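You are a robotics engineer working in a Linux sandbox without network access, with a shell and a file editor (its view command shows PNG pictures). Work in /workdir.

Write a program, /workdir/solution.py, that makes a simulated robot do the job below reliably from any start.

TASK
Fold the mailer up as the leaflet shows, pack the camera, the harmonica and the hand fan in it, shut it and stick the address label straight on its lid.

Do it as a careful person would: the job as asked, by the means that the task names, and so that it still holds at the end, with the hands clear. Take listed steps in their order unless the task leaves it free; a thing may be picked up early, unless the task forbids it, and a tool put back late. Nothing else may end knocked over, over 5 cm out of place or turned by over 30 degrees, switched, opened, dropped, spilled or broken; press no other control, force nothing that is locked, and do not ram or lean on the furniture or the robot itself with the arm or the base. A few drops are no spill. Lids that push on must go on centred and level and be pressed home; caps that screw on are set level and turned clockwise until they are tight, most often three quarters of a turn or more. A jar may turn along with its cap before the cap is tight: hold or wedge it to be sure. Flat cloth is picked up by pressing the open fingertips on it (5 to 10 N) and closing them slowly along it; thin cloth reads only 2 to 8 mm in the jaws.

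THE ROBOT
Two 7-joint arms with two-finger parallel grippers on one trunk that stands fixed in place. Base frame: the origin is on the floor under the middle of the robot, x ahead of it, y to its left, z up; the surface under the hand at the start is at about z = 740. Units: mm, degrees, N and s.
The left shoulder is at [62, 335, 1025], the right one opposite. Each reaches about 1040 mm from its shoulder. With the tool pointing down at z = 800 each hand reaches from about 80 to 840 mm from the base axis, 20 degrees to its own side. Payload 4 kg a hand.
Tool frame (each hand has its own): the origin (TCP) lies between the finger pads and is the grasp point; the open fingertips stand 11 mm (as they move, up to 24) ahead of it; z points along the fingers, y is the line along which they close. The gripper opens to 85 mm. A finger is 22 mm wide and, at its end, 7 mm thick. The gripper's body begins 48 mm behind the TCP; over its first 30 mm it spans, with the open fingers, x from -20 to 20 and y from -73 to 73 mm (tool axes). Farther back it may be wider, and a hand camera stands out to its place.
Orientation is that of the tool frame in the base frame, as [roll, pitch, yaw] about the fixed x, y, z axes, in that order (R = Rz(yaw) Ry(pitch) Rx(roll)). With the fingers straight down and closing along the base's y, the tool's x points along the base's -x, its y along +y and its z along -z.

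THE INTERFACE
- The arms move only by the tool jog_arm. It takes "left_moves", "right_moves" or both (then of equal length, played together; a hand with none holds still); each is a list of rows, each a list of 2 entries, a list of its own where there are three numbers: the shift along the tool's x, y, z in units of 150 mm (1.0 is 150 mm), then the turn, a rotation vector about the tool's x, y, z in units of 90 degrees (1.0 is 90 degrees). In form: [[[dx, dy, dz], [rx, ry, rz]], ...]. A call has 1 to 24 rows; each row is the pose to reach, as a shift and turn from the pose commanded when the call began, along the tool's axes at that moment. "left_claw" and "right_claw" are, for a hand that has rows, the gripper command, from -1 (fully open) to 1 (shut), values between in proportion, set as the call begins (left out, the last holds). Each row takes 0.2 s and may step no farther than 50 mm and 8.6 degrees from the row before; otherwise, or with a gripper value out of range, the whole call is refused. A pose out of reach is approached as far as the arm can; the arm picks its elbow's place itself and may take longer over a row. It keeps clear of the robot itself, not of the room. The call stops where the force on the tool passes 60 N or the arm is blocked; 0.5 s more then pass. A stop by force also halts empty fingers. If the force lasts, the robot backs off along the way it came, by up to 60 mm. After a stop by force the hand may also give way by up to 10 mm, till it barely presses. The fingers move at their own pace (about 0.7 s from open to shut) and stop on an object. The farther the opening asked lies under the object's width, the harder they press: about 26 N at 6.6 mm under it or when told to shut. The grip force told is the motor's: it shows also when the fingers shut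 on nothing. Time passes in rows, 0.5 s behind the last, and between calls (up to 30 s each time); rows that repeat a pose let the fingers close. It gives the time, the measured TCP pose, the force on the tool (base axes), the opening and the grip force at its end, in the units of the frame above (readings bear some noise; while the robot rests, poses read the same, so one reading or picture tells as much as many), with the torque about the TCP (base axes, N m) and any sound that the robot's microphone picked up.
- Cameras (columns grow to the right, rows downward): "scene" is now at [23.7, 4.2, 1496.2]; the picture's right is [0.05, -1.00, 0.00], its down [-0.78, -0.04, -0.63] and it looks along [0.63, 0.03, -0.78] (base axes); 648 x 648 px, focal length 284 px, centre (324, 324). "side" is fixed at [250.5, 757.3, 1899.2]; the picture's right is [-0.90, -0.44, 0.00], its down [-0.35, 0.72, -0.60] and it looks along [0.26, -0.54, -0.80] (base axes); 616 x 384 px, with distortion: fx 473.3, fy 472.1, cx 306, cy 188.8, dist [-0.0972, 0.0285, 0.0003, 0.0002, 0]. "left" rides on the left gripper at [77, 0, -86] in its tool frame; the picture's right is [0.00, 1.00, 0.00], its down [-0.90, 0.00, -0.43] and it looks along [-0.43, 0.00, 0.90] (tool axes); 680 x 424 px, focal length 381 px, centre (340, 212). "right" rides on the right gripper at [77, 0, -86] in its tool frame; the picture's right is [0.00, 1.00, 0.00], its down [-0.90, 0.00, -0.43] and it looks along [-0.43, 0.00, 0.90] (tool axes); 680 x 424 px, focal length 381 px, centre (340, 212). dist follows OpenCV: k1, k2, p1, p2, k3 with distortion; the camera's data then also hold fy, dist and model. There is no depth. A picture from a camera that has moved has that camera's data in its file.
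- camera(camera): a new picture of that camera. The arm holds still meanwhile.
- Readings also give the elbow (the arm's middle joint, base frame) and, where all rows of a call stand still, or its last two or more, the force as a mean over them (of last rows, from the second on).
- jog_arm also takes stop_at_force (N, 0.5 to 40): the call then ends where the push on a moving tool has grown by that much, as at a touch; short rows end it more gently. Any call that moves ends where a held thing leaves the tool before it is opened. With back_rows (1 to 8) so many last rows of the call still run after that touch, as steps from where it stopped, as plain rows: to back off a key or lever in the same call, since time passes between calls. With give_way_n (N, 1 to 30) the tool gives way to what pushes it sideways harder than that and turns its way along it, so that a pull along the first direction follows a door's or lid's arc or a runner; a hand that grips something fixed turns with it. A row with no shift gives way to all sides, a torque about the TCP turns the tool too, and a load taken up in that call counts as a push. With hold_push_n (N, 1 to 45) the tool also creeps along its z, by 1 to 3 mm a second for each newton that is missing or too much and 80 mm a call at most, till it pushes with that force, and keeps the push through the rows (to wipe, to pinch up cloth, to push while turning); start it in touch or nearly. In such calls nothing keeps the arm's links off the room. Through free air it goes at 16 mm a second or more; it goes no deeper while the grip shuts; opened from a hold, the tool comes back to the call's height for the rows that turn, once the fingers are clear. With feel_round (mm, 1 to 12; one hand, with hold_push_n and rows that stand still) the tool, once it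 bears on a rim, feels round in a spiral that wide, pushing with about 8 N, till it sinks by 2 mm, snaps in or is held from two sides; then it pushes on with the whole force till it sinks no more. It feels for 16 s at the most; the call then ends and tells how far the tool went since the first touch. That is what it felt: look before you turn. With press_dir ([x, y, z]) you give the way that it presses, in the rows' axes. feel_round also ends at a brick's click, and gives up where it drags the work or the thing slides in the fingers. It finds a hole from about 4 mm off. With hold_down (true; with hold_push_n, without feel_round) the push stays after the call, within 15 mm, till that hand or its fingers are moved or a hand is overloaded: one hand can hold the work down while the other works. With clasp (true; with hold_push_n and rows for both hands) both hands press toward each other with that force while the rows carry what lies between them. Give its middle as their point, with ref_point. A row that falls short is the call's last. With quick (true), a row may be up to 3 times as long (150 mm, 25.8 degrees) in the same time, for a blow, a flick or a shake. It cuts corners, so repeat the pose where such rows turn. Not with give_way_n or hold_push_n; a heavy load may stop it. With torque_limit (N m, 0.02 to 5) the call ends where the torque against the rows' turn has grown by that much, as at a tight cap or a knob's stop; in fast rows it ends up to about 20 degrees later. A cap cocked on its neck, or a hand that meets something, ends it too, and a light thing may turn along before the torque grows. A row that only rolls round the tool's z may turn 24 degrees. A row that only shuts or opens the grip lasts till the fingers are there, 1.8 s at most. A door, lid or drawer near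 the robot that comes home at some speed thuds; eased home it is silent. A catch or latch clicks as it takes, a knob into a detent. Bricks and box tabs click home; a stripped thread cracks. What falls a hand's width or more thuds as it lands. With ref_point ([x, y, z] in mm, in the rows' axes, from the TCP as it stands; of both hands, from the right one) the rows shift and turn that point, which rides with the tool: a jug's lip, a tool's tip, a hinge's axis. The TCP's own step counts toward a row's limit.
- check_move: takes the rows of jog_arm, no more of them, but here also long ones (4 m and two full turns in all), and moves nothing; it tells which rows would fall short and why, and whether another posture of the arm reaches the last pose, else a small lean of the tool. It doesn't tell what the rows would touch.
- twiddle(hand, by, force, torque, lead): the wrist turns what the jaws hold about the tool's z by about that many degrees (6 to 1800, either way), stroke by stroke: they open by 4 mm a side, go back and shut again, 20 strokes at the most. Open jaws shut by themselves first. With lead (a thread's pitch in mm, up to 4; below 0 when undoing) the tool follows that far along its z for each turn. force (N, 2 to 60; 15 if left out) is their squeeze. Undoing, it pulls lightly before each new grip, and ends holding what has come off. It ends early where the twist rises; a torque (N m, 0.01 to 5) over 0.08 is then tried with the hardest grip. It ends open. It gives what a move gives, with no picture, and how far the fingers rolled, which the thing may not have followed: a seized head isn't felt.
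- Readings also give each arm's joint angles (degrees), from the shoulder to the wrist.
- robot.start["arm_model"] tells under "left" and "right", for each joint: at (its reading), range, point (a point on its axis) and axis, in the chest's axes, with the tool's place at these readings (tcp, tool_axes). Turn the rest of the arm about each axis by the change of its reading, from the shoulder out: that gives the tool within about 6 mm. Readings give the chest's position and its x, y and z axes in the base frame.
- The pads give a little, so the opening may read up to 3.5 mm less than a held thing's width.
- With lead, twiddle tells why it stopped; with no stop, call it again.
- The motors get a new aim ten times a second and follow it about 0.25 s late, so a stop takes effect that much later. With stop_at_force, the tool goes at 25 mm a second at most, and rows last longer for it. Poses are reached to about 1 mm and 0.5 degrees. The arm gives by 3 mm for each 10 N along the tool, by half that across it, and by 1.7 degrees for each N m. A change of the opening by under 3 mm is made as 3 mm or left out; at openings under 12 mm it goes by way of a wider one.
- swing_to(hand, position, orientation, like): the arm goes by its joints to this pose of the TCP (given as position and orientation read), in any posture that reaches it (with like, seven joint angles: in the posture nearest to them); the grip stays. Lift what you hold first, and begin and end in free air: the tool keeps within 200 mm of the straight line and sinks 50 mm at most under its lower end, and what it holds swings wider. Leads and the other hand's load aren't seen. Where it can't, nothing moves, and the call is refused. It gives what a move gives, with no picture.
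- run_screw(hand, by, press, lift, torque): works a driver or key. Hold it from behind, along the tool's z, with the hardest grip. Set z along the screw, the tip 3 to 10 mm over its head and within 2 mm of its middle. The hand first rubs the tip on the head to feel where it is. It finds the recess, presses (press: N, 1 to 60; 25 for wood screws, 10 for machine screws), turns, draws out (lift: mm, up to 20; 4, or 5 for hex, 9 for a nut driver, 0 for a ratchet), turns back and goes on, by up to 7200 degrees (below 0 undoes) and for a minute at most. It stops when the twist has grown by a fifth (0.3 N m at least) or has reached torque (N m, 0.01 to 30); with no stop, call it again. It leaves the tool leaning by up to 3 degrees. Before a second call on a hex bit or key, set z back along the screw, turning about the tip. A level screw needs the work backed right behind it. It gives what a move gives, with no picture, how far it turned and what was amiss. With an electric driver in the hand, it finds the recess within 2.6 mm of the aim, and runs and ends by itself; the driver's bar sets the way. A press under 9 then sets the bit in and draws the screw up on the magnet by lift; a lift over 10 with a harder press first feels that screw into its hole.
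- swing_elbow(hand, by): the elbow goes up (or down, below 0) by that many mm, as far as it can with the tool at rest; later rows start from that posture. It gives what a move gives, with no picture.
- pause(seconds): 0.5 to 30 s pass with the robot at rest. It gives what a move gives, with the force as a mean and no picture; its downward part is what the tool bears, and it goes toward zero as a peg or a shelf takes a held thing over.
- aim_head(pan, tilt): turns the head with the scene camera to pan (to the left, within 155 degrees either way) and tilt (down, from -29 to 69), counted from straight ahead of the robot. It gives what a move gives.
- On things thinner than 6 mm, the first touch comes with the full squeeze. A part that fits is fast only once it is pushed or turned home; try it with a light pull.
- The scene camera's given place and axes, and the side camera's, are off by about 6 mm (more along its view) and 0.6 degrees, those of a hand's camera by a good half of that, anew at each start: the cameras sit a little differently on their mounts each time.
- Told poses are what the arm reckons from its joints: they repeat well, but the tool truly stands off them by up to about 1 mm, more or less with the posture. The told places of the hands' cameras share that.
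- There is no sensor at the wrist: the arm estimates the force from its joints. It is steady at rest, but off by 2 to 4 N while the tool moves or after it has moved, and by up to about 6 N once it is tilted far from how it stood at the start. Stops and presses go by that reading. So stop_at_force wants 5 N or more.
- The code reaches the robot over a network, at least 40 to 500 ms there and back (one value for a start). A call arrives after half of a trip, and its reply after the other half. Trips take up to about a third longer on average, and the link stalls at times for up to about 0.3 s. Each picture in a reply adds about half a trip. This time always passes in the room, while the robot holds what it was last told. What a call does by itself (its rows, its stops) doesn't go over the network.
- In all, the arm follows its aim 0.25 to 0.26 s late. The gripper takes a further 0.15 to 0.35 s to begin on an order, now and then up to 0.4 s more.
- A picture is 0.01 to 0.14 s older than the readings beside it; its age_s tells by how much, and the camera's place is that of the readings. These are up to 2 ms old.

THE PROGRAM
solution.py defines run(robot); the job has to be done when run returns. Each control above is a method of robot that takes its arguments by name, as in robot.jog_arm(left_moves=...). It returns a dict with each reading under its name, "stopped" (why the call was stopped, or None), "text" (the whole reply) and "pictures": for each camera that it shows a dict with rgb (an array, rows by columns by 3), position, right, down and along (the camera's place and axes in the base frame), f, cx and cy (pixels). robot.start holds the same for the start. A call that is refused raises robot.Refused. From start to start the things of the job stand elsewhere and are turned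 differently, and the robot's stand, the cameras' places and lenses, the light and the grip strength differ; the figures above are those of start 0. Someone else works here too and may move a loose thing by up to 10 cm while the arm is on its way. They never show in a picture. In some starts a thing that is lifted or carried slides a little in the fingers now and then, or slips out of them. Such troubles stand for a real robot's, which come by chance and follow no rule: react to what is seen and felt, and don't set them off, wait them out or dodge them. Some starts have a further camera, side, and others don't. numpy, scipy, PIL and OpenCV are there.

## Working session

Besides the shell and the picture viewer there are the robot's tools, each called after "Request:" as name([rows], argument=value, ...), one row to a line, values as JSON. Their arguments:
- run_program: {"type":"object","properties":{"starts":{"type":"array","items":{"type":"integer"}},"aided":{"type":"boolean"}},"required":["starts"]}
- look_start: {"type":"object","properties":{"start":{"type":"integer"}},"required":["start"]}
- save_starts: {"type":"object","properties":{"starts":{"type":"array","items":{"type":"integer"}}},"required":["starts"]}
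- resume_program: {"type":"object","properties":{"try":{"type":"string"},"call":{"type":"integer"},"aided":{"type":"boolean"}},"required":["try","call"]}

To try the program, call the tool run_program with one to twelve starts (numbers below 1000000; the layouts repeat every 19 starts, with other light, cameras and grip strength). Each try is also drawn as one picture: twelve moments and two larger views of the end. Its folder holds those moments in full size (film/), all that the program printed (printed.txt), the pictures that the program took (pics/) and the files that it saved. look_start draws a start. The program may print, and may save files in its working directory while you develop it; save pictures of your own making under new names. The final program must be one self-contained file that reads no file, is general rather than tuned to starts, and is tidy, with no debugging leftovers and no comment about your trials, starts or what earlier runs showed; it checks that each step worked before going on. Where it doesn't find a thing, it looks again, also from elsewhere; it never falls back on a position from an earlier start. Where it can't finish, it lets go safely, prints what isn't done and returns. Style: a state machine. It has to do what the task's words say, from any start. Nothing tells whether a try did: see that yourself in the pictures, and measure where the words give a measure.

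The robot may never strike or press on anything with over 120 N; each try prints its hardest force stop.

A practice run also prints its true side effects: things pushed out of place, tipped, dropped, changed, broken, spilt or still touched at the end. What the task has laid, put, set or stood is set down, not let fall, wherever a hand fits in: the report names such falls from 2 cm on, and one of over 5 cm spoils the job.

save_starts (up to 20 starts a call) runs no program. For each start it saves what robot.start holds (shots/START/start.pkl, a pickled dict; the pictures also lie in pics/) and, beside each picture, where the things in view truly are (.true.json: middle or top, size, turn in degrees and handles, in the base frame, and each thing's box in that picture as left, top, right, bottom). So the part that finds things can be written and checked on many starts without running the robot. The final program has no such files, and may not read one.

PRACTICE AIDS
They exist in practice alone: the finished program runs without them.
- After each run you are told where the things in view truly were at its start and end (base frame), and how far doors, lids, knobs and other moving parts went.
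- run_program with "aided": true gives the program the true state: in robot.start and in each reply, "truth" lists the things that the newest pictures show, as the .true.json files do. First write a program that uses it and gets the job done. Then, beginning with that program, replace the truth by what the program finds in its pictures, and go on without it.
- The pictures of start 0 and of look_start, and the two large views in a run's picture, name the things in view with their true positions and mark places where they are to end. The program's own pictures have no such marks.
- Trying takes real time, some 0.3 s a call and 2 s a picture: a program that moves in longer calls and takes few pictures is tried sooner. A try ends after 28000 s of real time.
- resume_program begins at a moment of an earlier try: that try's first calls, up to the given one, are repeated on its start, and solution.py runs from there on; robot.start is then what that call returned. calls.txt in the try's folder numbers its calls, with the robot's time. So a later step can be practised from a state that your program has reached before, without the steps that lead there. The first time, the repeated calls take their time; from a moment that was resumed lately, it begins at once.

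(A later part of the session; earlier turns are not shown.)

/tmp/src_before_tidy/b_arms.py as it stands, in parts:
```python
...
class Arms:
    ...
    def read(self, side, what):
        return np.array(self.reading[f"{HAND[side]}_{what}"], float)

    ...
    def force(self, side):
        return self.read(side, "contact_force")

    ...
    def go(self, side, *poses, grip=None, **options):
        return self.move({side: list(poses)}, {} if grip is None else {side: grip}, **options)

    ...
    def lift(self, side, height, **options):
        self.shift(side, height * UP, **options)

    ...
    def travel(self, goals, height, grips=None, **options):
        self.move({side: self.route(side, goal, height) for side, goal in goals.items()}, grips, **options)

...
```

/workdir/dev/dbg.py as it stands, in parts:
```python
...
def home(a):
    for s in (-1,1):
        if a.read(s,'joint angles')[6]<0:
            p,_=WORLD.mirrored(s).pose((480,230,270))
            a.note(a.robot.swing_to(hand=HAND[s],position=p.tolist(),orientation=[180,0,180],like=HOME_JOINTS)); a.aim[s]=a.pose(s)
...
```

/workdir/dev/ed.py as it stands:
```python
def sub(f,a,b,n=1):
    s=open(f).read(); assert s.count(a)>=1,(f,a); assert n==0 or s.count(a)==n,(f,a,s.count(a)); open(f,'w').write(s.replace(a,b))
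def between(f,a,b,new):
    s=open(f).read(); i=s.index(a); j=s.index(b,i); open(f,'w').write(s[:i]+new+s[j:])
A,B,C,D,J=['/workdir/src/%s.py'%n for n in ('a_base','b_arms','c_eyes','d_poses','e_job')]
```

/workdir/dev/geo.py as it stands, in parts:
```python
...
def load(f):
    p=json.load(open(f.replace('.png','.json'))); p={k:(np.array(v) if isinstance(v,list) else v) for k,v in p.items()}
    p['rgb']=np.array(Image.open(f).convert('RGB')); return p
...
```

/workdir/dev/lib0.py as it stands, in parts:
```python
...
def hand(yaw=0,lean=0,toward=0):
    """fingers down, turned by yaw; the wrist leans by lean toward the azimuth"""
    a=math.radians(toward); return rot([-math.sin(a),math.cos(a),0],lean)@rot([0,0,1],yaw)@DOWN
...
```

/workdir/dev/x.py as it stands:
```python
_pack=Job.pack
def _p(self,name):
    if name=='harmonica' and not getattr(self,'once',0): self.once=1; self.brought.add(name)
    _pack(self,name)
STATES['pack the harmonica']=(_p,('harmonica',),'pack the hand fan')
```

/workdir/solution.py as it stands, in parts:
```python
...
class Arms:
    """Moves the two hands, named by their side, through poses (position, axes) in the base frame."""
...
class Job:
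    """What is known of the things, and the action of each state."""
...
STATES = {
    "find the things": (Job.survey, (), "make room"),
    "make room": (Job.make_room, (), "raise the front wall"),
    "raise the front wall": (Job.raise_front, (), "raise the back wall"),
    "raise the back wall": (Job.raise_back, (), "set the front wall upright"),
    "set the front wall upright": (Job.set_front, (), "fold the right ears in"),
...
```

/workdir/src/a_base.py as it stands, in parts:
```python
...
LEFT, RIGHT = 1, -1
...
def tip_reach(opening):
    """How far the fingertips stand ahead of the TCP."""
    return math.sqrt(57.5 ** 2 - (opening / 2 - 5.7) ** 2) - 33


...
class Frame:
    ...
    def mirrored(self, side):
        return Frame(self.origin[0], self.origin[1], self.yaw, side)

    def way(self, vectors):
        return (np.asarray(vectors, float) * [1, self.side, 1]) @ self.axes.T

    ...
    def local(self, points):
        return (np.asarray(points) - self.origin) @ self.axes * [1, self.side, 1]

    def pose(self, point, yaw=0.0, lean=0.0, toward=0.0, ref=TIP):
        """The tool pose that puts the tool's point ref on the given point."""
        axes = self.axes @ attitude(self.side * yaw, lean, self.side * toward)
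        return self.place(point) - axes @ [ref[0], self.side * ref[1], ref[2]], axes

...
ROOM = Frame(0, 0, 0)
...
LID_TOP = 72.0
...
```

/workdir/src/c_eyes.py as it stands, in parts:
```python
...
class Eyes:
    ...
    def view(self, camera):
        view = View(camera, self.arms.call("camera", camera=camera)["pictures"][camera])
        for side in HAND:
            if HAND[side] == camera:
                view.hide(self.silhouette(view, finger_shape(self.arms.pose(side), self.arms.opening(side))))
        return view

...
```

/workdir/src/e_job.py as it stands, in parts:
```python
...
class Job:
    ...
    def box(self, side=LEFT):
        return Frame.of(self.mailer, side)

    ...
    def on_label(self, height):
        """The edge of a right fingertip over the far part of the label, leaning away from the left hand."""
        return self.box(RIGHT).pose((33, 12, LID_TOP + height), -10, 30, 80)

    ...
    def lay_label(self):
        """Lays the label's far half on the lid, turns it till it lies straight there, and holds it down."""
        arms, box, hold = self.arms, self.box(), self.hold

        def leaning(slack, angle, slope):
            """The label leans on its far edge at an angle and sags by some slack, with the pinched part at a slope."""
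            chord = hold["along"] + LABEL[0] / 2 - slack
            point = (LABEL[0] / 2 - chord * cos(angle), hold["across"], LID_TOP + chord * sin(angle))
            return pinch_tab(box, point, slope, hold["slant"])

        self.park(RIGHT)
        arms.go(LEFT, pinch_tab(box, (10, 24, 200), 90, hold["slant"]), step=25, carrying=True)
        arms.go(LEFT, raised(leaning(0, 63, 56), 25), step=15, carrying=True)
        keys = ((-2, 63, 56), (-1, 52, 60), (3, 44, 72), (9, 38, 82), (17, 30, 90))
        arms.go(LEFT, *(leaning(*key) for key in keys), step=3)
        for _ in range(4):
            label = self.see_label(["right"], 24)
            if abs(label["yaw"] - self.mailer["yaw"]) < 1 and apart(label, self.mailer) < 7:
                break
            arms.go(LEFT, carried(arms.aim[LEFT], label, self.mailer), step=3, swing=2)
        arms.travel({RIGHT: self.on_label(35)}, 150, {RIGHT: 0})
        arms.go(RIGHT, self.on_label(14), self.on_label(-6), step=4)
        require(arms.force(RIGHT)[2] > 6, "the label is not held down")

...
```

View /workdir/v/a.png

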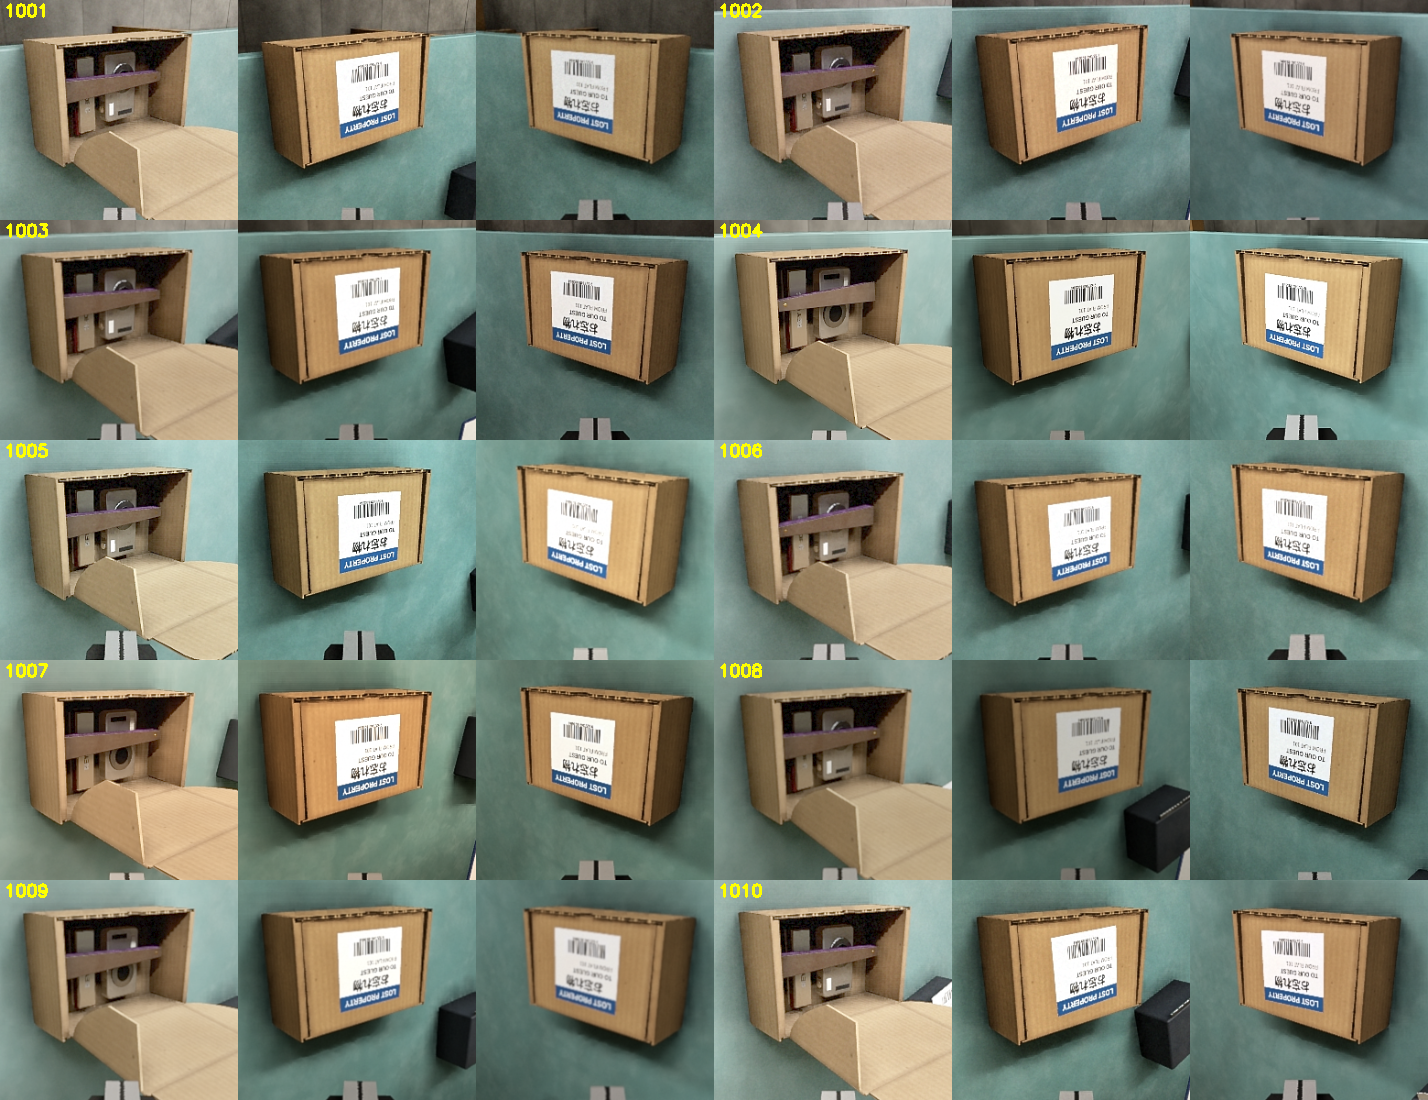

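```bash
cd /workdir; tail -48 runs/120_start1010/calls.txt | awk '{printf "%s:%s:%s  ",$1,$2,$4}'; echo; ls runs/120_start1010/pics/*.png | sed 's/.*\///' | sort -n | tail -14 | tr '\n' ' '; echo; tail -42 runs/120_start1009/calls.txt | awk '{printf "%s:%s:%s  ",$1,$2,$4}'; cat dev/mont.py
```

```text
364:721.9:camera  365:722.2:camera  366:726.8:jog_arm  367:726.9:camera  368:731.9:jog_arm  369:734.7:jog_arm  370:736.0:jog_arm  371:739.8:jog_arm  372:743.0:jog_arm  373:748.1:jog_arm  374:750.8:jog_arm  375:752.5:jog_arm  376:758.0:jog_arm  377:759.2:jog_arm  378:759.4:camera  379:760.9:jog_arm  380:761.0:camera  381:763.8:jog_arm  382:766.7:jog_arm  383:768.0:jog_arm  384:770.4:jog_arm  385:771.9:jog_arm  386:775.7:jog_arm  387:777.2:jog_arm  388:779.7:jog_arm  389:779.9:camera  390:780.2:camera  391:780.5:camera  392:781.4:camera  393:781.8:camera  394:782.0:camera  395:784.7:jog_arm  396:789.0:jog_arm  397:792.3:jog_arm  398:796.8:jog_arm  399:800.1:jog_arm  400:804.6:jog_arm  401:807.8:jog_arm  402:812.5:jog_arm  403:815.8:jog_arm  404:817.0:jog_arm  405:819.4:jog_arm  406:819.6:camera  407:819.9:camera  408:820.2:camera  409:821.2:camera  410:821.6:camera  411:821.9:camera  
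414_right.png 417_right.png 426_scene.png 427_left.png 428_right.png 429_scene.png 430_left.png 431_right.png 443_scene.png 444_left.png 445_right.png 446_scene.png 447_left.png 448_right.png 
357:676.5:jog_arm  358:680.1:jog_arm  359:683.3:jog_arm  360:688.3:jog_arm  361:691.5:jog_arm  362:693.1:jog_arm  363:698.5:jog_arm  364:699.7:jog_arm  365:699.8:camera  366:701.1:jog_arm  367:701.1:camera  368:703.6:jog_arm  369:706.4:jog_arm  370:707.6:jog_arm  371:710.1:jog_arm  372:711.5:jog_arm  373:715.3:jog_arm  374:716.7:jog_arm  375:719.2:jog_arm  376:719.3:camera  377:719.5:camera  378:719.6:camera  379:720.4:camera  380:720.6:camera  381:720.8:camera  382:723.3:jog_arm  383:727.5:jog_arm  384:730.8:jog_arm  385:735.2:jog_arm  386:738.6:jog_arm  387:743.0:jog_arm  388:746.2:jog_arm  389:750.6:jog_arm  390:753.8:jog_arm  391:755.5:jog_arm  392:757.8:jog_arm  393:757.9:camera  394:758.1:camera  395:758.2:camera  396:759.0:camera  397:759.1:camera  398:759.3:camera  import sys
from PIL import Image, ImageDraw
def mont(files,out,cols=2,scale=1.0,flip=False):
    ims=[Image.open(f).convert('RGB') for f in files]
    if flip: ims=[m.rotate(180) for m in ims]
    w=int(max(m.width for m in ims)*scale); h=int(max(m.height for m in ims)*scale)
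    W=Image.new('RGB',(w*cols,h*((len(ims)+cols-1)//cols)))
    for i,(m,f) in enumerate(zip(ims,files)):
        m=m.resize((int(m.width*scale),int(m.height*scale)),Image.LANCZOS); ImageDraw.Draw(m).text((3,3),f.split('/')[-1],fill=(255,255,0))
        W.paste(m,((i%cols)*w,(i//cols)*h))
    W.save(out)
if __name__=='__main__':
    mont(sys.argv[5:],sys.argv[1],int(sys.argv[2]),float(sys.argv[3]),sys.argv[4]=='1')
```

```bash
cd /workdir; P=runs/120_start1010/pics; ls $P/*.png | sed 's/.*\///' | sort -n | tail -18 | head -5; python3 dev/mont.py v/a.png 2 1 0 $P/414_right.png $P/417_right.png $P/428_right.png $P/445_right.png
```

```text
399_scene.png
400_left.png
401_right.png
403_left.png
414_right.png
```

View /workdir/v/a.png

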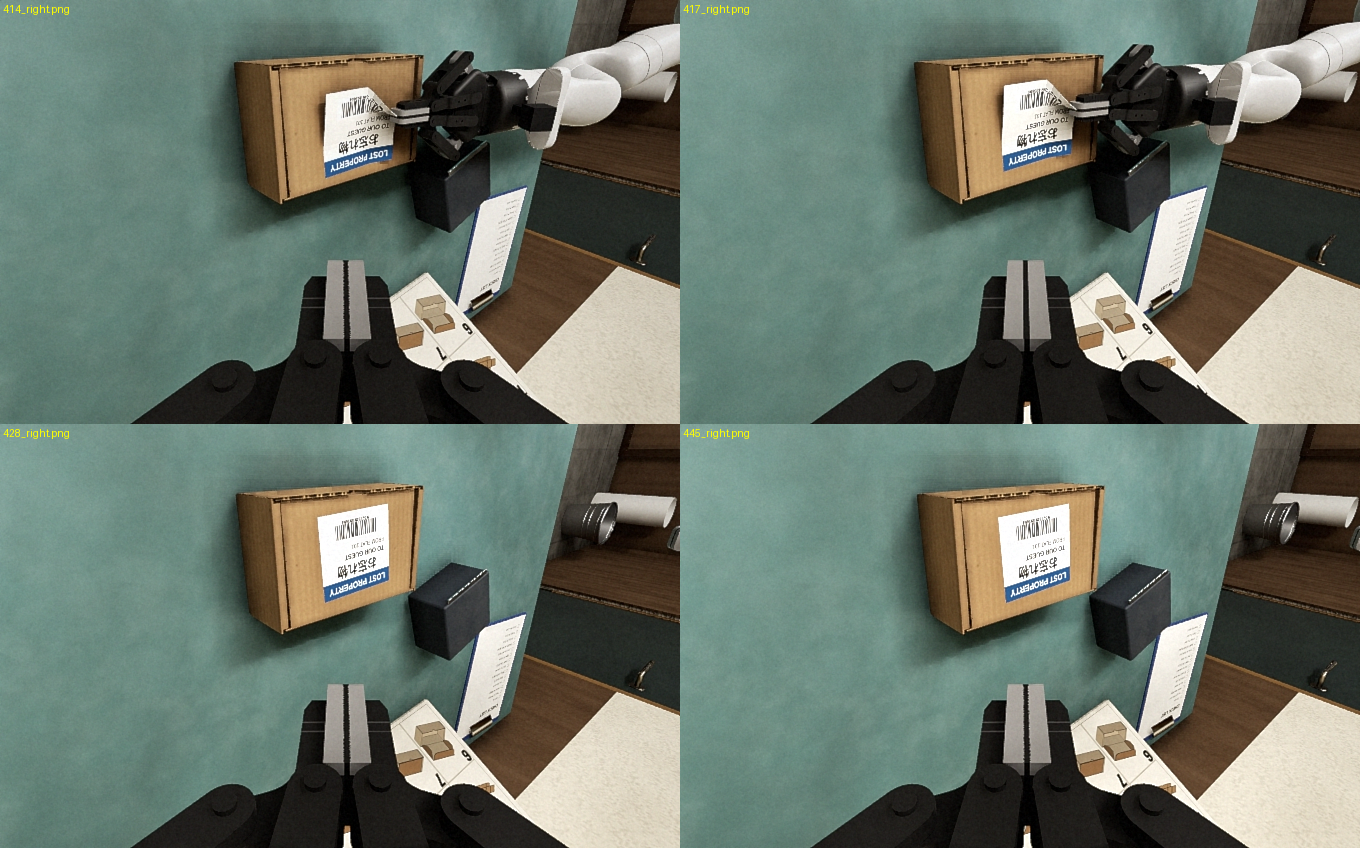

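```bash
cd /workdir; python3 - <<'EOF'
import json,glob,pickle
wrap=lambda a:(a+90)%180-90
for d in sorted(glob.glob('runs/09[4-9]_*')+glob.glob('runs/100_*')+glob.glob('runs/119_*')):
    try: C={c['state']:c for c in (pickle.load(open(f,'rb')) for f in sorted(glob.glob(d+'/ck_*.pkl')))}
    except Exception as e: continue
    if 'press the label down' not in C or 'lay the label on' not in C: continue
    n0=C['lay the label on']['calls']; o=[]; m=None
    for e in map(json.loads,open(d+'/log.jsonl')):
        T={t['name']:t for t in e.get('truth',[])}
        if 'mailer' in T: m=T['mailer']
        if e['n']>n0 and 'address label' in T and m:
            v=round(wrap(T['address label']['yaw']-m['yaw']),1)
            if not o or o[-1][1]!=v: o.append((e['n']-n0,v))
    s=int(d.split('start')[1]); h=C['lay the label on']['job']['hold']
    print(d[5:],'L',s%19,'slant',h['slant'],'along %.0f'%h['along'],[v for _,v in o][-7:], [l.split()[-2] for l in open(d+'/out.txt',errors='ignore') if l.startswith('   label')])
EOF
```

```text
096_start10 L 10 slant 100 along 37 [0.0, -7.0, -1.0] ['-0.5', '-0.2', '-0.3']
096_start23 L 4 slant 100 along 37 [0.0, -1.0, 3.0, 2.0, -3.0, -2.0] ['0.5', '-1.7', '-1.7']
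096_start31 L 12 slant 100 along 37 [0.0, -3.0, 1.0, 0.0, -6.0, -5.0] ['0.1', '-4.1', '-4.0']
096_start32 L 13 slant 124 along 35 [1.0, -6.0, 0.0, -1.0] ['-0.3', '-0.8', '-0.9']
099_start38 L 0 slant 104 along 37 [0.0, -6.0, -1.0, 0.0, -1.0] ['-0.2', '-0.6', '-0.5']
099_start39 L 1 slant 100 along 37 [-1.0, -5.0, 0.0] ['-0.1', '-0.2', '-0.2']
099_start40 L 2 slant 100 along 37 [0.0, -3.0, 2.0, 1.0] ['0.5', '0.1', '1.2', '1.0']
099_start41 L 3 slant 100 along 37 [0.0, -7.0, -2.0, -1.0, 0.0, -1.0] ['-1.2', '-0.2', '-0.5', '-0.5']
099_start43 L 5 slant 112 along 36 [1.0, -8.0, -2.0, -1.0, 0.0, -1.0, -2.0] ['-0.8', '-1.3', '-1.3']
099_start44 L 6 slant 100 along 37 [0.0, -6.0, -1.0, 0.0, -1.0] ['-0.3', '-0.4', '-0.3']
099_start45 L 7 slant 100 along 37 [1.0, -7.0, -1.0, 0.0, 1.0, 0.0] ['-0.6', '0.0', '0.2', '0.1']
099_start46 L 8 slant 128 along 35 [0.0, -2.0, 1.0, 0.0, 1.0] ['0.6', '0.1', '1.1', '1.0']
100_start47 L 9 slant 100 along 37 [0.0, -4.0, 1.0, 0.0, 1.0] ['0.7', '1.2', '0.9']
100_start49 L 11 slant 148 along 32 [-1.0, -3.0, 0.0, 1.0] ['-0.3', '0.3', '1.2', '1.3']
100_start52 L 14 slant 112 along 36 [0.0, -4.0, 1.0] ['0.3', '1.1', '0.9']
100_start53 L 15 slant 100 along 37 [0.0, -4.0, 1.0, 0.0, 1.0] ['0.5', '1.2', '1.3']
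100_start54 L 16 slant 100 along 37 [0.0, 2.0, 4.0, 2.0] ['0.2', '0.1', '2.2', '2.2']
100_start55 L 17 slant 100 along 37 [1.0, 3.0, 5.0, 3.0, 2.0] ['0.9', '0.6', '1.6', '1.6']
100_start56 L 18 slant 100 along 37 [0.0, -7.0, -2.0, -1.0] ['-0.7', '-0.8', '-0.7']
119_start7 L 7 slant 100 along 37 [0.0, 2.0, 4.0, 1.0, 2.0, 1.0] []
```

```bash
cd /workdir; python3 - <<'EOF'
import json,glob,pickle
wrap=lambda a:(a+90)%180-90
for d in ['runs/096_start31','runs/096_start23','runs/100_start54']:
    C={c['state']:c for c in (pickle.load(open(f,'rb')) for f in sorted(glob.glob(d+'/ck_*.pkl')))}
    n0=C['lay the label on']['calls']; n1=C['press the label down']['calls']; m=None; print(d,n0,n1)
    for e in map(json.loads,open(d+'/log.jsonl')):
        T={t['name']:t for t in e.get('truth',[])}
        if 'mailer' in T: m=T['mailer']
        if n0+2<e['n']<n1+9 and 't' in e:
            l=T.get('address label'); print(' ',e['n'],e['control'],e['camera'] or '',l and (l['centre'],l['yaw'],l.get('tilt')),m['yaw'],e.get('left_grip_width'),e.get('right_contact_force'),e.get('left_contact_force'))
EOF
ls runs/096_start31/pics/*_right.png | sed 's/.*\///' | sort -n | tail -6
```

```text
runs/096_start31 362 369
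  365 jog_arm  ([468.0, 10.0, 835.0], -88.0, 19) -89.0 0.4 [-2.0, 3.0, 1.3] [-1.8, -3.1, -2.0]
  366 jog_arm  ([467.0, 10.0, 831.0], -89.0, 13) -89.0 0.4 [-2.1, 3.1, 1.2] [-2.8, -2.9, -1.4]
  368 jog_arm  ([467.0, 10.0, 831.0], -89.0, 13) -89.0 0.4 [-2.5, 1.4, 0.9] [-3.1, -2.0, -1.6]
  369 jog_arm  ([467.0, 10.0, 831.0], -89.0, 15) -89.0 0.4 [-3.0, -1.6, 15.5] [-2.4, -2.1, -1.7]
  370 jog_arm  ([468.0, 10.0, 831.0], -89.0, 17) -89.0 12.1 [-2.7, -1.4, 15.3] [-3.1, -1.9, -1.5]
  371 jog_arm  ([473.0, 14.0, 828.0], -95.0, 33) -89.0 12.1 [-1.4, -0.5, 14.6] [-2.6, -3.6, -1.3]
  372 jog_arm  ([473.0, 14.0, 828.0], -95.0, 33) -89.0 0.0 [-1.3, -0.3, 14.5] [-1.7, -2.6, -2.9]
  373 jog_arm  ([468.0, 14.0, 810.0], -94.0, 2) -89.0 0.0 [-2.1, 1.3, 0.6] [-1.7, -2.6, -2.9]
  374 jog_arm  ([468.0, 14.0, 810.0], -94.0, 2) -89.0 0.0 [-0.8, 2.6, 2.9] [-2.0, -3.0, -2.3]
runs/096_start23 402 409
  405 jog_arm  ([467.0, 10.0, 836.0], -88.0, 19) -91.0 0.4 [0.5, 0.4, 2.5] [1.4, 1.3, 0.7]
  406 jog_arm  ([466.0, 10.0, 833.0], -89.0, 14) -91.0 0.4 [0.5, 0.3, 2.5] [1.4, -0.1, 7.2]
  408 jog_arm  ([466.0, 10.0, 833.0], -89.0, 14) -91.0 0.4 [-0.9, 2.3, 4.0] [2.3, 0.6, 6.3]
  409 jog_arm  ([466.0, 10.0, 832.0], -89.0, 15) -91.0 0.4 [-0.3, -1.8, 15.7] [2.3, 0.2, 5.7]
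  410 jog_arm  ([467.0, 10.0, 832.0], -89.0, 18) -91.0 12.1 [-0.2, -1.8, 16.0] [1.0, 1.0, 0.9]
  411 jog_arm  ([469.0, 14.0, 821.0], -94.0, 21) -91.0 12.1 [0.7, -0.8, 14.9] [0.7, -0.2, 0.9]
  412 jog_arm  ([469.0, 14.0, 821.0], -94.0, 20) -91.0 0.0 [0.8, -0.6, 14.9] [-0.8, 0.2, 0.2]
  413 jog_arm  ([466.0, 14.0, 810.0], -93.0, 2) -91.0 0.0 [0.0, 1.6, 0.7] [-0.8, 0.0, 0.3]
  414 jog_arm  ([466.0, 14.0, 810.0], -93.0, 2) -91.0 0.0 [1.4, 2.1, 1.2] [-1.0, 1.0, 0.5]
runs/100_start54 361 370
  364 jog_arm  ([477.0, 13.0, 836.0], -87.0, 17) -91.0 0.4 [0.4, -3.2, -0.7] [-0.8, -0.5, -0.2]
  365 jog_arm  ([474.0, 13.0, 832.0], -89.0, 8) -91.0 0.4 [0.3, -3.2, -0.3] [-0.9, 0.5, 0.7]
  367 jog_arm  ([466.0, 11.0, 832.0], -89.0, 8) -91.0 0.4 [0.1, -3.2, -0.3] [1.5, 0.0, 0.1]
  369 jog_arm  ([467.0, 11.0, 832.0], -89.0, 8) -91.0 0.4 [-0.7, -1.7, -0.8] [-0.3, 0.6, -1.6]
  370 jog_arm  ([467.0, 11.0, 831.0], -89.0, 10) -91.0 0.4 [-2.5, -5.0, 12.0] [0.5, 0.5, -1.4]
  371 jog_arm  ([467.0, 11.0, 831.0], -89.0, 12) -91.0 12.0 [-2.2, -4.6, 12.0] [0.5, 0.9, -0.2]
  372 jog_arm  ([468.0, 11.0, 819.0], -89.0, 17) -91.0 12.0 [-2.2, -4.2, 11.9] [-0.7, 1.1, -0.6]
  373 jog_arm  ([468.0, 11.0, 819.0], -89.0, 17) -91.0 12.0 [-2.3, -4.5, 11.7] [-0.9, -1.4, 0.5]
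  374 jog_arm  ([468.0, 11.0, 819.0], -89.0, 16) -91.0 0.0 [-2.0, -3.6, 11.5] [-1.2, -1.1, 0.2]
  375 jog_arm  ([467.0, 11.0, 810.0], -89.0, 2) -91.0 0.0 [-0.2, -1.8, -0.9] [-1.2, -0.5, 0.4]
  376 jog_arm  ([467.0, 11.0, 810.0], -89.0, 2) -91.0 0.0 [-0.1, -2.1, 0.8] [-1.4, -2.2, 0.6]
388_right.png
402_right.png
412_right.png
415_right.png
429_right.png
432_right.png
```

```bash
cd /workdir; cp solution.py /tmp/solution_10of10.py; cp -r src /tmp/src_10of10; cat > dev/lab.py <<'EOF'
_pl=Job.press_label
_c2=Arms.call
TR=[]
def _c3(self,control,**k):
    r=_c2(self,control,**k)
    if 'address label' in TRUE and JOB[0]:
        t=TRUE['address label']; v=(round(wrap(t['yaw']-JOB[0].mailer['yaw']+90,180)),t['tilt'])
        if not TR or TR[-1]!=v: TR.append(v)
    return r
Arms.call=_c3; JOB=[None]
_ll=Job.lay_label
def _l(self): JOB[0]=self; _ll(self); TR.append('|')
STATES['lay the label on']=(_l,(),'press the label down')
def _p(self):
    try: _pl(self)
    finally: print('TR',TR[-9:])
STATES['press the label down']=(_p,(),None)
EOF
cp dev/lab.py dev/x.py; python3 dev/b.py 096_start31 "lay the label on" x=x
```

```text
resume 096_start31 call 362 lay the label on
```

Request:
resume_program(try="096_start31", call=362, aided=true)

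```text
start 31: the program ran to its end; ended at 780 s after 36 calls; force stops 0; side effects: none; picture: runs/121_start31/film.png
truly, at the start (base frame, mm): mailer middle [536.0, -117.0, 741.0], turned -85.0 degrees; camera middle [709.0, -342.0, 750.0], turned -167.0 degrees; mailer inside top [540.0, -116.0, 743.0], turned -85.0 degrees; harmonica middle [476.0, -480.0, 749.0], turned -35.0 degrees; hand fan middle [592.0, -492.0, 748.0], turned 104.0 degrees; address label middle [521.0, 295.0, 815.0], turned -58.0 degrees; mailer left front ear middle [428.0, 4.0, 741.0], turned to -0.0 degrees (shut 90.0, open 0.0); mailer left outer wall middle [524.0, 21.0, 741.0], turned to 0.0 degrees (shut 90.0, open 0.0); mailer front wall middle [438.0, -125.0, 741.0], turned to 0.0 degrees (shut 90.0, open 0.0); mailer left wall top middle [521.0, 58.0, 741.0], turned to 0.0 degrees (shut 90.0, open 0.0); mailer left inner wall middle [518.0, 96.0, 741.0], turned to 0.0 degrees (shut 90.0, open 0.0); mailer right inner wall middle [553.0, -329.0, 741.0], turned to 0.0 degrees (shut 90.0, open 0.0); mailer left back ear middle [622.0, 20.0, 741.0], turned to 0.0 degrees (shut 90.0, open 0.0); mailer right wall top middle [550.0, -292.0, 741.0], turned to 0.0 degrees (shut 90.0, open 0.0); mailer right front ear middle [449.0, -253.0, 741.0], turned to -0.0 degrees (shut 90.0, open 0.0); mailer back wall middle [634.0, -109.0, 741.0], turned to -0.0 degrees (shut 90.0, open 0.0)
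truly, at the end (base frame, mm): mailer middle [462.0, 11.0, 741.0], turned -89.0 degrees; camera middle [464.0, 38.0, 753.0], turned 1.0 degrees; mailer inside top [466.0, 11.0, 743.0], turned -89.0 degrees; harmonica middle [464.0, -23.0, 752.0], turned 1.0 degrees; hand fan middle [450.0, 14.0, 771.0], turned 92.0 degrees; address label middle [466.0, 10.0, 810.0], turned -88.0 degrees; mailer left wall top middle [461.0, 111.0, 810.0], turned to 90.5 degrees (shut 90.0, open 0.0); mailer right wall top middle [463.0, -90.0, 811.0], turned to 89.6 degrees (shut 90.0, open 0.0); mailer left outer wall middle [461.0, 114.0, 776.0], turned to 89.6 degrees (shut 90.0, open 0.0); mailer left lid wing middle [462.0, 101.0, 782.0], turned to 93.9 degrees (shut 90.0, open 0.0); mailer right outer wall middle [463.0, -93.0, 776.0], turned to 89.6 degrees (shut 90.0, open 0.0); mailer right lid wing middle [464.0, -79.0, 782.0], turned to 95.1 degrees (shut 90.0, open 0.0); mailer left front ear middle [425.0, 110.0, 775.0], turned to 89.6 degrees (shut 90.0, open 0.0); mailer right front ear middle [427.0, -90.0, 775.0], turned to 89.6 degrees (shut 90.0, open 0.0); mailer left inner wall middle [461.0, 107.0, 776.0], turned to 88.9 degrees (shut 90.0, open 0.0); mailer right inner wall middle [463.0, -86.0, 777.0], turned to 89.8 degrees (shut 90.0, open 0.0)
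truly, parts that move: mailer left front ear turns from 90 (shut) to 0 (open) degrees: -0 at the start, -78.1 to 168.1 on the way, 89.6 at the end; mailer left outer wall turns from 90 (shut) to 0 (open) degrees: 0 at the start, 0 to 90.4 on the way, 89.6 at the end; mailer front wall turns from 90 (shut) to 0 (open) degrees: 0 at the start, 0 to 161.2 on the way, 89.4 at the end; mailer left wall top turns from 90 (shut) to 0 (open) degrees: 0 at the start, -1.1 to 98.9 on the way, 90.5 at the end; mailer left inner wall turns from 90 (shut) to 0 (open) degrees: 0 at the start, 0 to 107.1 on the way, 88.9 at the end; mailer right inner wall turns from 90 (shut) to 0 (open) degrees: 0 at the start, 0 to 105.3 on the way, 89.8 at the end; mailer left back ear turns from 90 (shut) to 0 (open) degrees: 0 at the start, -2.8 to 90 on the way, 89.6 at the end; mailer right wall top turns from 90 (shut) to 0 (open) degrees: 0 at the start, 0 to 99 on the way, 89.6 at the end
  #395 [462 10 0.7] err 0 -1 -0 Lwing=96
TR [(0, 89), (-3, 64), (1, 20), (1, 13), (1, 15), '|', (1, 17), (1, 3), (1, 2)]
FAILS []
```

```bash
cd /workdir; python3 - <<'EOF'
exec(open('dev/ed.py').read())
sub(J,'''        """The edge of a right fingertip over the far part of the label, leaning away from the left hand."""
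        return self.box(RIGHT).pose((33, 12, LID_TOP + height), -10, 30, 80)''','''        """The edges of the spread right fingertips over the far part of the label, leaning away from the left hand."""
        return self.box(RIGHT).pose((34, 15, LID_TOP + height), 0, 20, 0, (-11, 0, tip_reach(44)))''')
sub(J,'''        arms.travel({RIGHT: self.on_label(35)}, 150, {RIGHT: 0})
        arms.go(RIGHT, self.on_label(14), self.on_label(-6), step=4)''','''        arms.travel({RIGHT: self.on_label(35)}, 150, {RIGHT: 44})
        arms.go(RIGHT, self.on_label(14), self.on_label(-10), step=4)''')
EOF
python3 - <<'EOF'
import re
s=open('/workdir/src/a_base.py').read(); exec(s)
p,a=ROOM.mirrored(RIGHT).pose((34,15,72),0,20,0,(-11,0,tip_reach(44)))
print([(p+a@[x,y,tip_reach(44)]-[0,0,740]).round(1) for x in(-11,11) for y in(-22,22)])
EOF
python3 dev/b.py 096_start31 "lay the label on" x=x
```

```text
[array([ 34., -37.,  72.]), array([34.,  7., 72.]), array([ 13.3, -37. ,  79.5]), array([13.3,  7. , 79.5])]
resume 096_start31 call 362 lay the label on
```

Request:
resume_program(try="096_start31", call=362, aided=true)

```text
start 31: the program ran to its end; ended at 781 s after 37 calls; force stops 0; side effects: none; picture: runs/122_start31/film.png
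truly, at the start (base frame, mm): mailer middle [536.0, -117.0, 741.0], turned -85.0 degrees; camera middle [709.0, -342.0, 750.0], turned -167.0 degrees; mailer inside top [540.0, -116.0, 743.0], turned -85.0 degrees; harmonica middle [476.0, -480.0, 749.0], turned -35.0 degrees; hand fan middle [592.0, -492.0, 748.0], turned 104.0 degrees; address label middle [521.0, 295.0, 815.0], turned -58.0 degrees; mailer left front ear middle [428.0, 4.0, 741.0], turned to -0.0 degrees (shut 90.0, open 0.0); mailer left outer wall middle [524.0, 21.0, 741.0], turned to 0.0 degrees (shut 90.0, open 0.0); mailer front wall middle [438.0, -125.0, 741.0], turned to 0.0 degrees (shut 90.0, open 0.0); mailer left wall top middle [521.0, 58.0, 741.0], turned to 0.0 degrees (shut 90.0, open 0.0); mailer left inner wall middle [518.0, 96.0, 741.0], turned to 0.0 degrees (shut 90.0, open 0.0); mailer right inner wall middle [553.0, -329.0, 741.0], turned to 0.0 degrees (shut 90.0, open 0.0); mailer left back ear middle [622.0, 20.0, 741.0], turned to 0.0 degrees (shut 90.0, open 0.0); mailer right wall top middle [550.0, -292.0, 741.0], turned to 0.0 degrees (shut 90.0, open 0.0); mailer right front ear middle [449.0, -253.0, 741.0], turned to -0.0 degrees (shut 90.0, open 0.0); mailer back wall middle [634.0, -109.0, 741.0], turned to -0.0 degrees (shut 90.0, open 0.0)
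truly, at the end (base frame, mm): address label middle [466.0, 11.0, 810.0], turned -88.0 degrees; mailer left wall top middle [461.0, 111.0, 810.0], turned to 90.4 degrees (shut 90.0, open 0.0); mailer right wall top middle [463.0, -90.0, 811.0], turned to 89.6 degrees (shut 90.0, open 0.0); mailer left outer wall middle [461.0, 114.0, 776.0], turned to 89.6 degrees (shut 90.0, open 0.0); mailer left lid wing middle [462.0, 101.0, 782.0], turned to 93.9 degrees (shut 90.0, open 0.0); mailer right outer wall middle [463.0, -93.0, 776.0], turned to 89.6 degrees (shut 90.0, open 0.0); mailer right lid wing middle [464.0, -79.0, 782.0], turned to 95.0 degrees (shut 90.0, open 0.0); mailer left inner wall middle [461.0, 107.0, 776.0], turned to 89.0 degrees (shut 90.0, open 0.0); mailer right inner wall middle [463.0, -86.0, 777.0], turned to 89.8 degrees (shut 90.0, open 0.0); label feeder middle [553.0, 315.0, 777.0], turned -58.0 degrees; mailer lid middle [463.0, 11.0, 808.0], turned to 91.5 degrees (shut 90.0, open 0.0); mailer front wall middle [397.0, 10.0, 776.0], turned to 89.4 degrees (shut 90.0, open 0.0); mailer tuck flap middle [401.0, 10.0, 775.0], turned to 88.1 degrees (shut 90.0, open 0.0); mailer back wall middle [525.0, 11.0, 776.0], turned to 90.6 degrees (shut 90.0, open 0.0)
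truly, parts that move: mailer left front ear turns from 90 (shut) to 0 (open) degrees: -0 at the start, -0 to -0 on the way, -0 at the end; mailer left outer wall turns from 90 (shut) to 0 (open) degrees: 0 at the start, 0 to 89.6 on the way, 89.6 at the end; mailer front wall turns from 90 (shut) to 0 (open) degrees: 0 at the start, 0 to 89.4 on the way, 89.4 at the end; mailer left wall top turns from 90 (shut) to 0 (open) degrees: 0 at the start, 0 to 90.5 on the way, 90.4 at the end; mailer left inner wall turns from 90 (shut) to 0 (open) degrees: 0 at the start, 0 to 89 on the way, 89 at the end; mailer right inner wall turns from 90 (shut) to 0 (open) degrees: 0 at the start, 0 to 89.8 on the way, 89.8 at the end; mailer left back ear turns from 90 (shut) to 0 (open) degrees: 0 at the start, 0 to 0 on the way, 0 at the end; mailer right wall top turns from 90 (shut) to 0 (open) degrees: 0 at the start, 0 to 89.6 on the way, 89.6 at the end
  #396 [462 10 0.7] lid=86(92) Lwing=96
TR [(-3, 63), (1, 20), (1, 12), (1, 14), '|', (1, 15), (1, 6), (1, 3), (1, 2)]
FAILS []
```

```bash
cd /workdir; cat > dev/tug.py <<'EOF'
def _tug(self):
    a=self.arms; b=self.box(); home=a.aim[LEFT]; o=[]
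    def yaw():
        self.eyes.view('scene'); t=TRUE['address label']; return (t['yaw'],round(b.local(t['centre'])[1]))
    old=lambda h:self.box(RIGHT).pose((33,12,LID_TOP+h),-10,30,80)
    for name,f,g,d in (('two',self.on_label,44,-10),('one',old,0,-6)):
        a.lift(RIGHT,30); a.go(RIGHT,f(35),grip=g); a.go(RIGHT,f(14),f(d),step=4); o.append((name,round(a.force(RIGHT)[2]),yaw()))
        for dv in (8,-8,0):
            a.go(LEFT,(home[0]+b.way((0,dv,0)),home[1]),step=3); o.append((dv,yaw(),round(a.force(LEFT)[1],1)))
    print(o[:4]); print(o[4:]); raise SystemExit
STATES['press the label down']=(_tug,(),None)
EOF
cp dev/tug.py dev/x.py; python3 dev/b.py 096_start31 "lay the label on" x=x
```

```text
resume 096_start31 call 362 lay the label on
```

Request:
resume_program(try="096_start31", call=362, aided=true)

```text
start 31: the program ran to its end; ended at 748 s after 27 calls; force stops 0; side effects: return label is still touched; return box lid is still touched; picture: runs/123_start31/film.png
truly, at the start (base frame, mm): mailer middle [536.0, -117.0, 741.0], turned -85.0 degrees; camera middle [709.0, -342.0, 750.0], turned -167.0 degrees; mailer inside top [540.0, -116.0, 743.0], turned -85.0 degrees; harmonica middle [476.0, -480.0, 749.0], turned -35.0 degrees; hand fan middle [592.0, -492.0, 748.0], turned 104.0 degrees; address label middle [521.0, 295.0, 815.0], turned -58.0 degrees; mailer left front ear middle [428.0, 4.0, 741.0], turned to -0.0 degrees (shut 90.0, open 0.0); mailer left outer wall middle [524.0, 21.0, 741.0], turned to 0.0 degrees (shut 90.0, open 0.0); mailer front wall middle [438.0, -125.0, 741.0], turned to 0.0 degrees (shut 90.0, open 0.0); mailer left wall top middle [521.0, 58.0, 741.0], turned to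 0.0 degrees (shut 90.0, open 0.0); mailer left inner wall middle [518.0, 96.0, 741.0], turned to 0.0 degrees (shut 90.0, open 0.0); mailer right inner wall middle [553.0, -329.0, 741.0], turned to 0.0 degrees (shut 90.0, open 0.0); mailer left back ear middle [622.0, 20.0, 741.0], turned to 0.0 degrees (shut 90.0, open 0.0); mailer right wall top middle [550.0, -292.0, 741.0], turned to 0.0 degrees (shut 90.0, open 0.0); mailer right front ear middle [449.0, -253.0, 741.0], turned to -0.0 degrees (shut 90.0, open 0.0); mailer back wall middle [634.0, -109.0, 741.0], turned to -0.0 degrees (shut 90.0, open 0.0)
truly, at the end (base frame, mm): address label middle [466.0, 12.0, 828.0], turned -89.0 degrees; mailer lid middle [463.0, 12.0, 808.0], turned to 91.5 degrees (shut 90.0, open 0.0); mailer left wall top middle [462.0, 112.0, 810.0], turned to 90.5 degrees (shut 90.0, open 0.0); mailer back wall middle [526.0, 12.0, 776.0], turned to 90.6 degrees (shut 90.0, open 0.0); mailer left lid wing middle [463.0, 102.0, 782.0], turned to 93.9 degrees (shut 90.0, open 0.0); mailer right wall top middle [462.0, -88.0, 811.0], turned to 89.6 degrees (shut 90.0, open 0.0); mailer right lid wing middle [463.0, -77.0, 782.0], turned to 95.0 degrees (shut 90.0, open 0.0); mailer left inner wall middle [462.0, 109.0, 776.0], turned to 89.0 degrees (shut 90.0, open 0.0); mailer left outer wall middle [462.0, 116.0, 776.0], turned to 89.6 degrees (shut 90.0, open 0.0); mailer left front ear middle [427.0, 112.0, 775.0], turned to 89.6 degrees (shut 90.0, open 0.0); mailer right inner wall middle [462.0, -84.0, 777.0], turned to 89.8 degrees (shut 90.0, open 0.0); mailer tuck flap middle [401.0, 12.0, 775.0], turned to 88.1 degrees (shut 90.0, open 0.0); mailer front wall middle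 [398.0, 12.0, 776.0], turned to 89.4 degrees (shut 90.0, open 0.0); mailer right outer wall middle [462.0, -91.0, 776.0], turned to 89.6 degrees (shut 90.0, open 0.0); label feeder middle [553.0, 315.0, 777.0], turned -58.0 degrees; leaflet middle [952.0, 13.0, 873.0], turned -83.0 degrees
truly, parts that move: mailer left front ear turns from 90 (shut) to 0 (open) degrees: -0 at the start, -0 to 89.6 on the way, 89.6 at the end; mailer left outer wall turns from 90 (shut) to 0 (open) degrees: 0 at the start, 0 to 89.6 on the way, 89.6 at the end; mailer front wall turns from 90 (shut) to 0 (open) degrees: 0 at the start, 0 to 89.4 on the way, 89.4 at the end; mailer left wall top turns from 90 (shut) to 0 (open) degrees: 0 at the start, 0 to 90.5 on the way, 90.5 at the end; mailer left inner wall turns from 90 (shut) to 0 (open) degrees: 0 at the start, 0 to 89 on the way, 89 at the end; mailer right inner wall turns from 90 (shut) to 0 (open) degrees: 0 at the start, 0 to 89.8 on the way, 89.8 at the end; mailer left back ear turns from 90 (shut) to 0 (open) degrees: 0 at the start, 0 to 0 on the way, 0 at the end; mailer right wall top turns from 90 (shut) to 0 (open) degrees: 0 at the start, 0 to 89.6 on the way, 89.6 at the end
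[('two', 17, (-88.0, 0)), (8, (-89.0, 2), np.float64(-8.6)), (-8, (-89.0, -1), np.float64(-2.1)), (0, (-89.0, 1), np.float64(-4.8))]
[('one', 14, (-89.0, 1)), (8, (-89.0, 3), np.float64(-6.8)), (-8, (-89.0, 1), np.float64(-1.6)), (0, (-89.0, 2), np.float64(-2.2))]
FAILS []
```

```bash
cd /workdir; python3 dev/b.py final; diff /tmp/solution_10of10.py solution.py; awk 'length>120' solution.py | wc -l
```

```text
1596,1597c1596,1597
<         """The edge of a right fingertip over the far part of the label, leaning away from the left hand."""
<         return self.box(RIGHT).pose((33, 12, LID_TOP + height), -10, 30, 80)
---
>         """The edges of the spread right fingertips over the far part of the label, leaning away from the left hand."""
>         return self.box(RIGHT).pose((34, 15, LID_TOP + height), 0, 20, 0, (-11, 0, tip_reach(44)))
1627,1628c1627,1628
<         arms.travel({RIGHT: self.on_label(35)}, 150, {RIGHT: 0})
<         arms.go(RIGHT, self.on_label(14), self.on_label(-6), step=4)
---
>         arms.travel({RIGHT: self.on_label(35)}, 150, {RIGHT: 44})
>         arms.go(RIGHT, self.on_label(14), self.on_label(-10), step=4)
0
```

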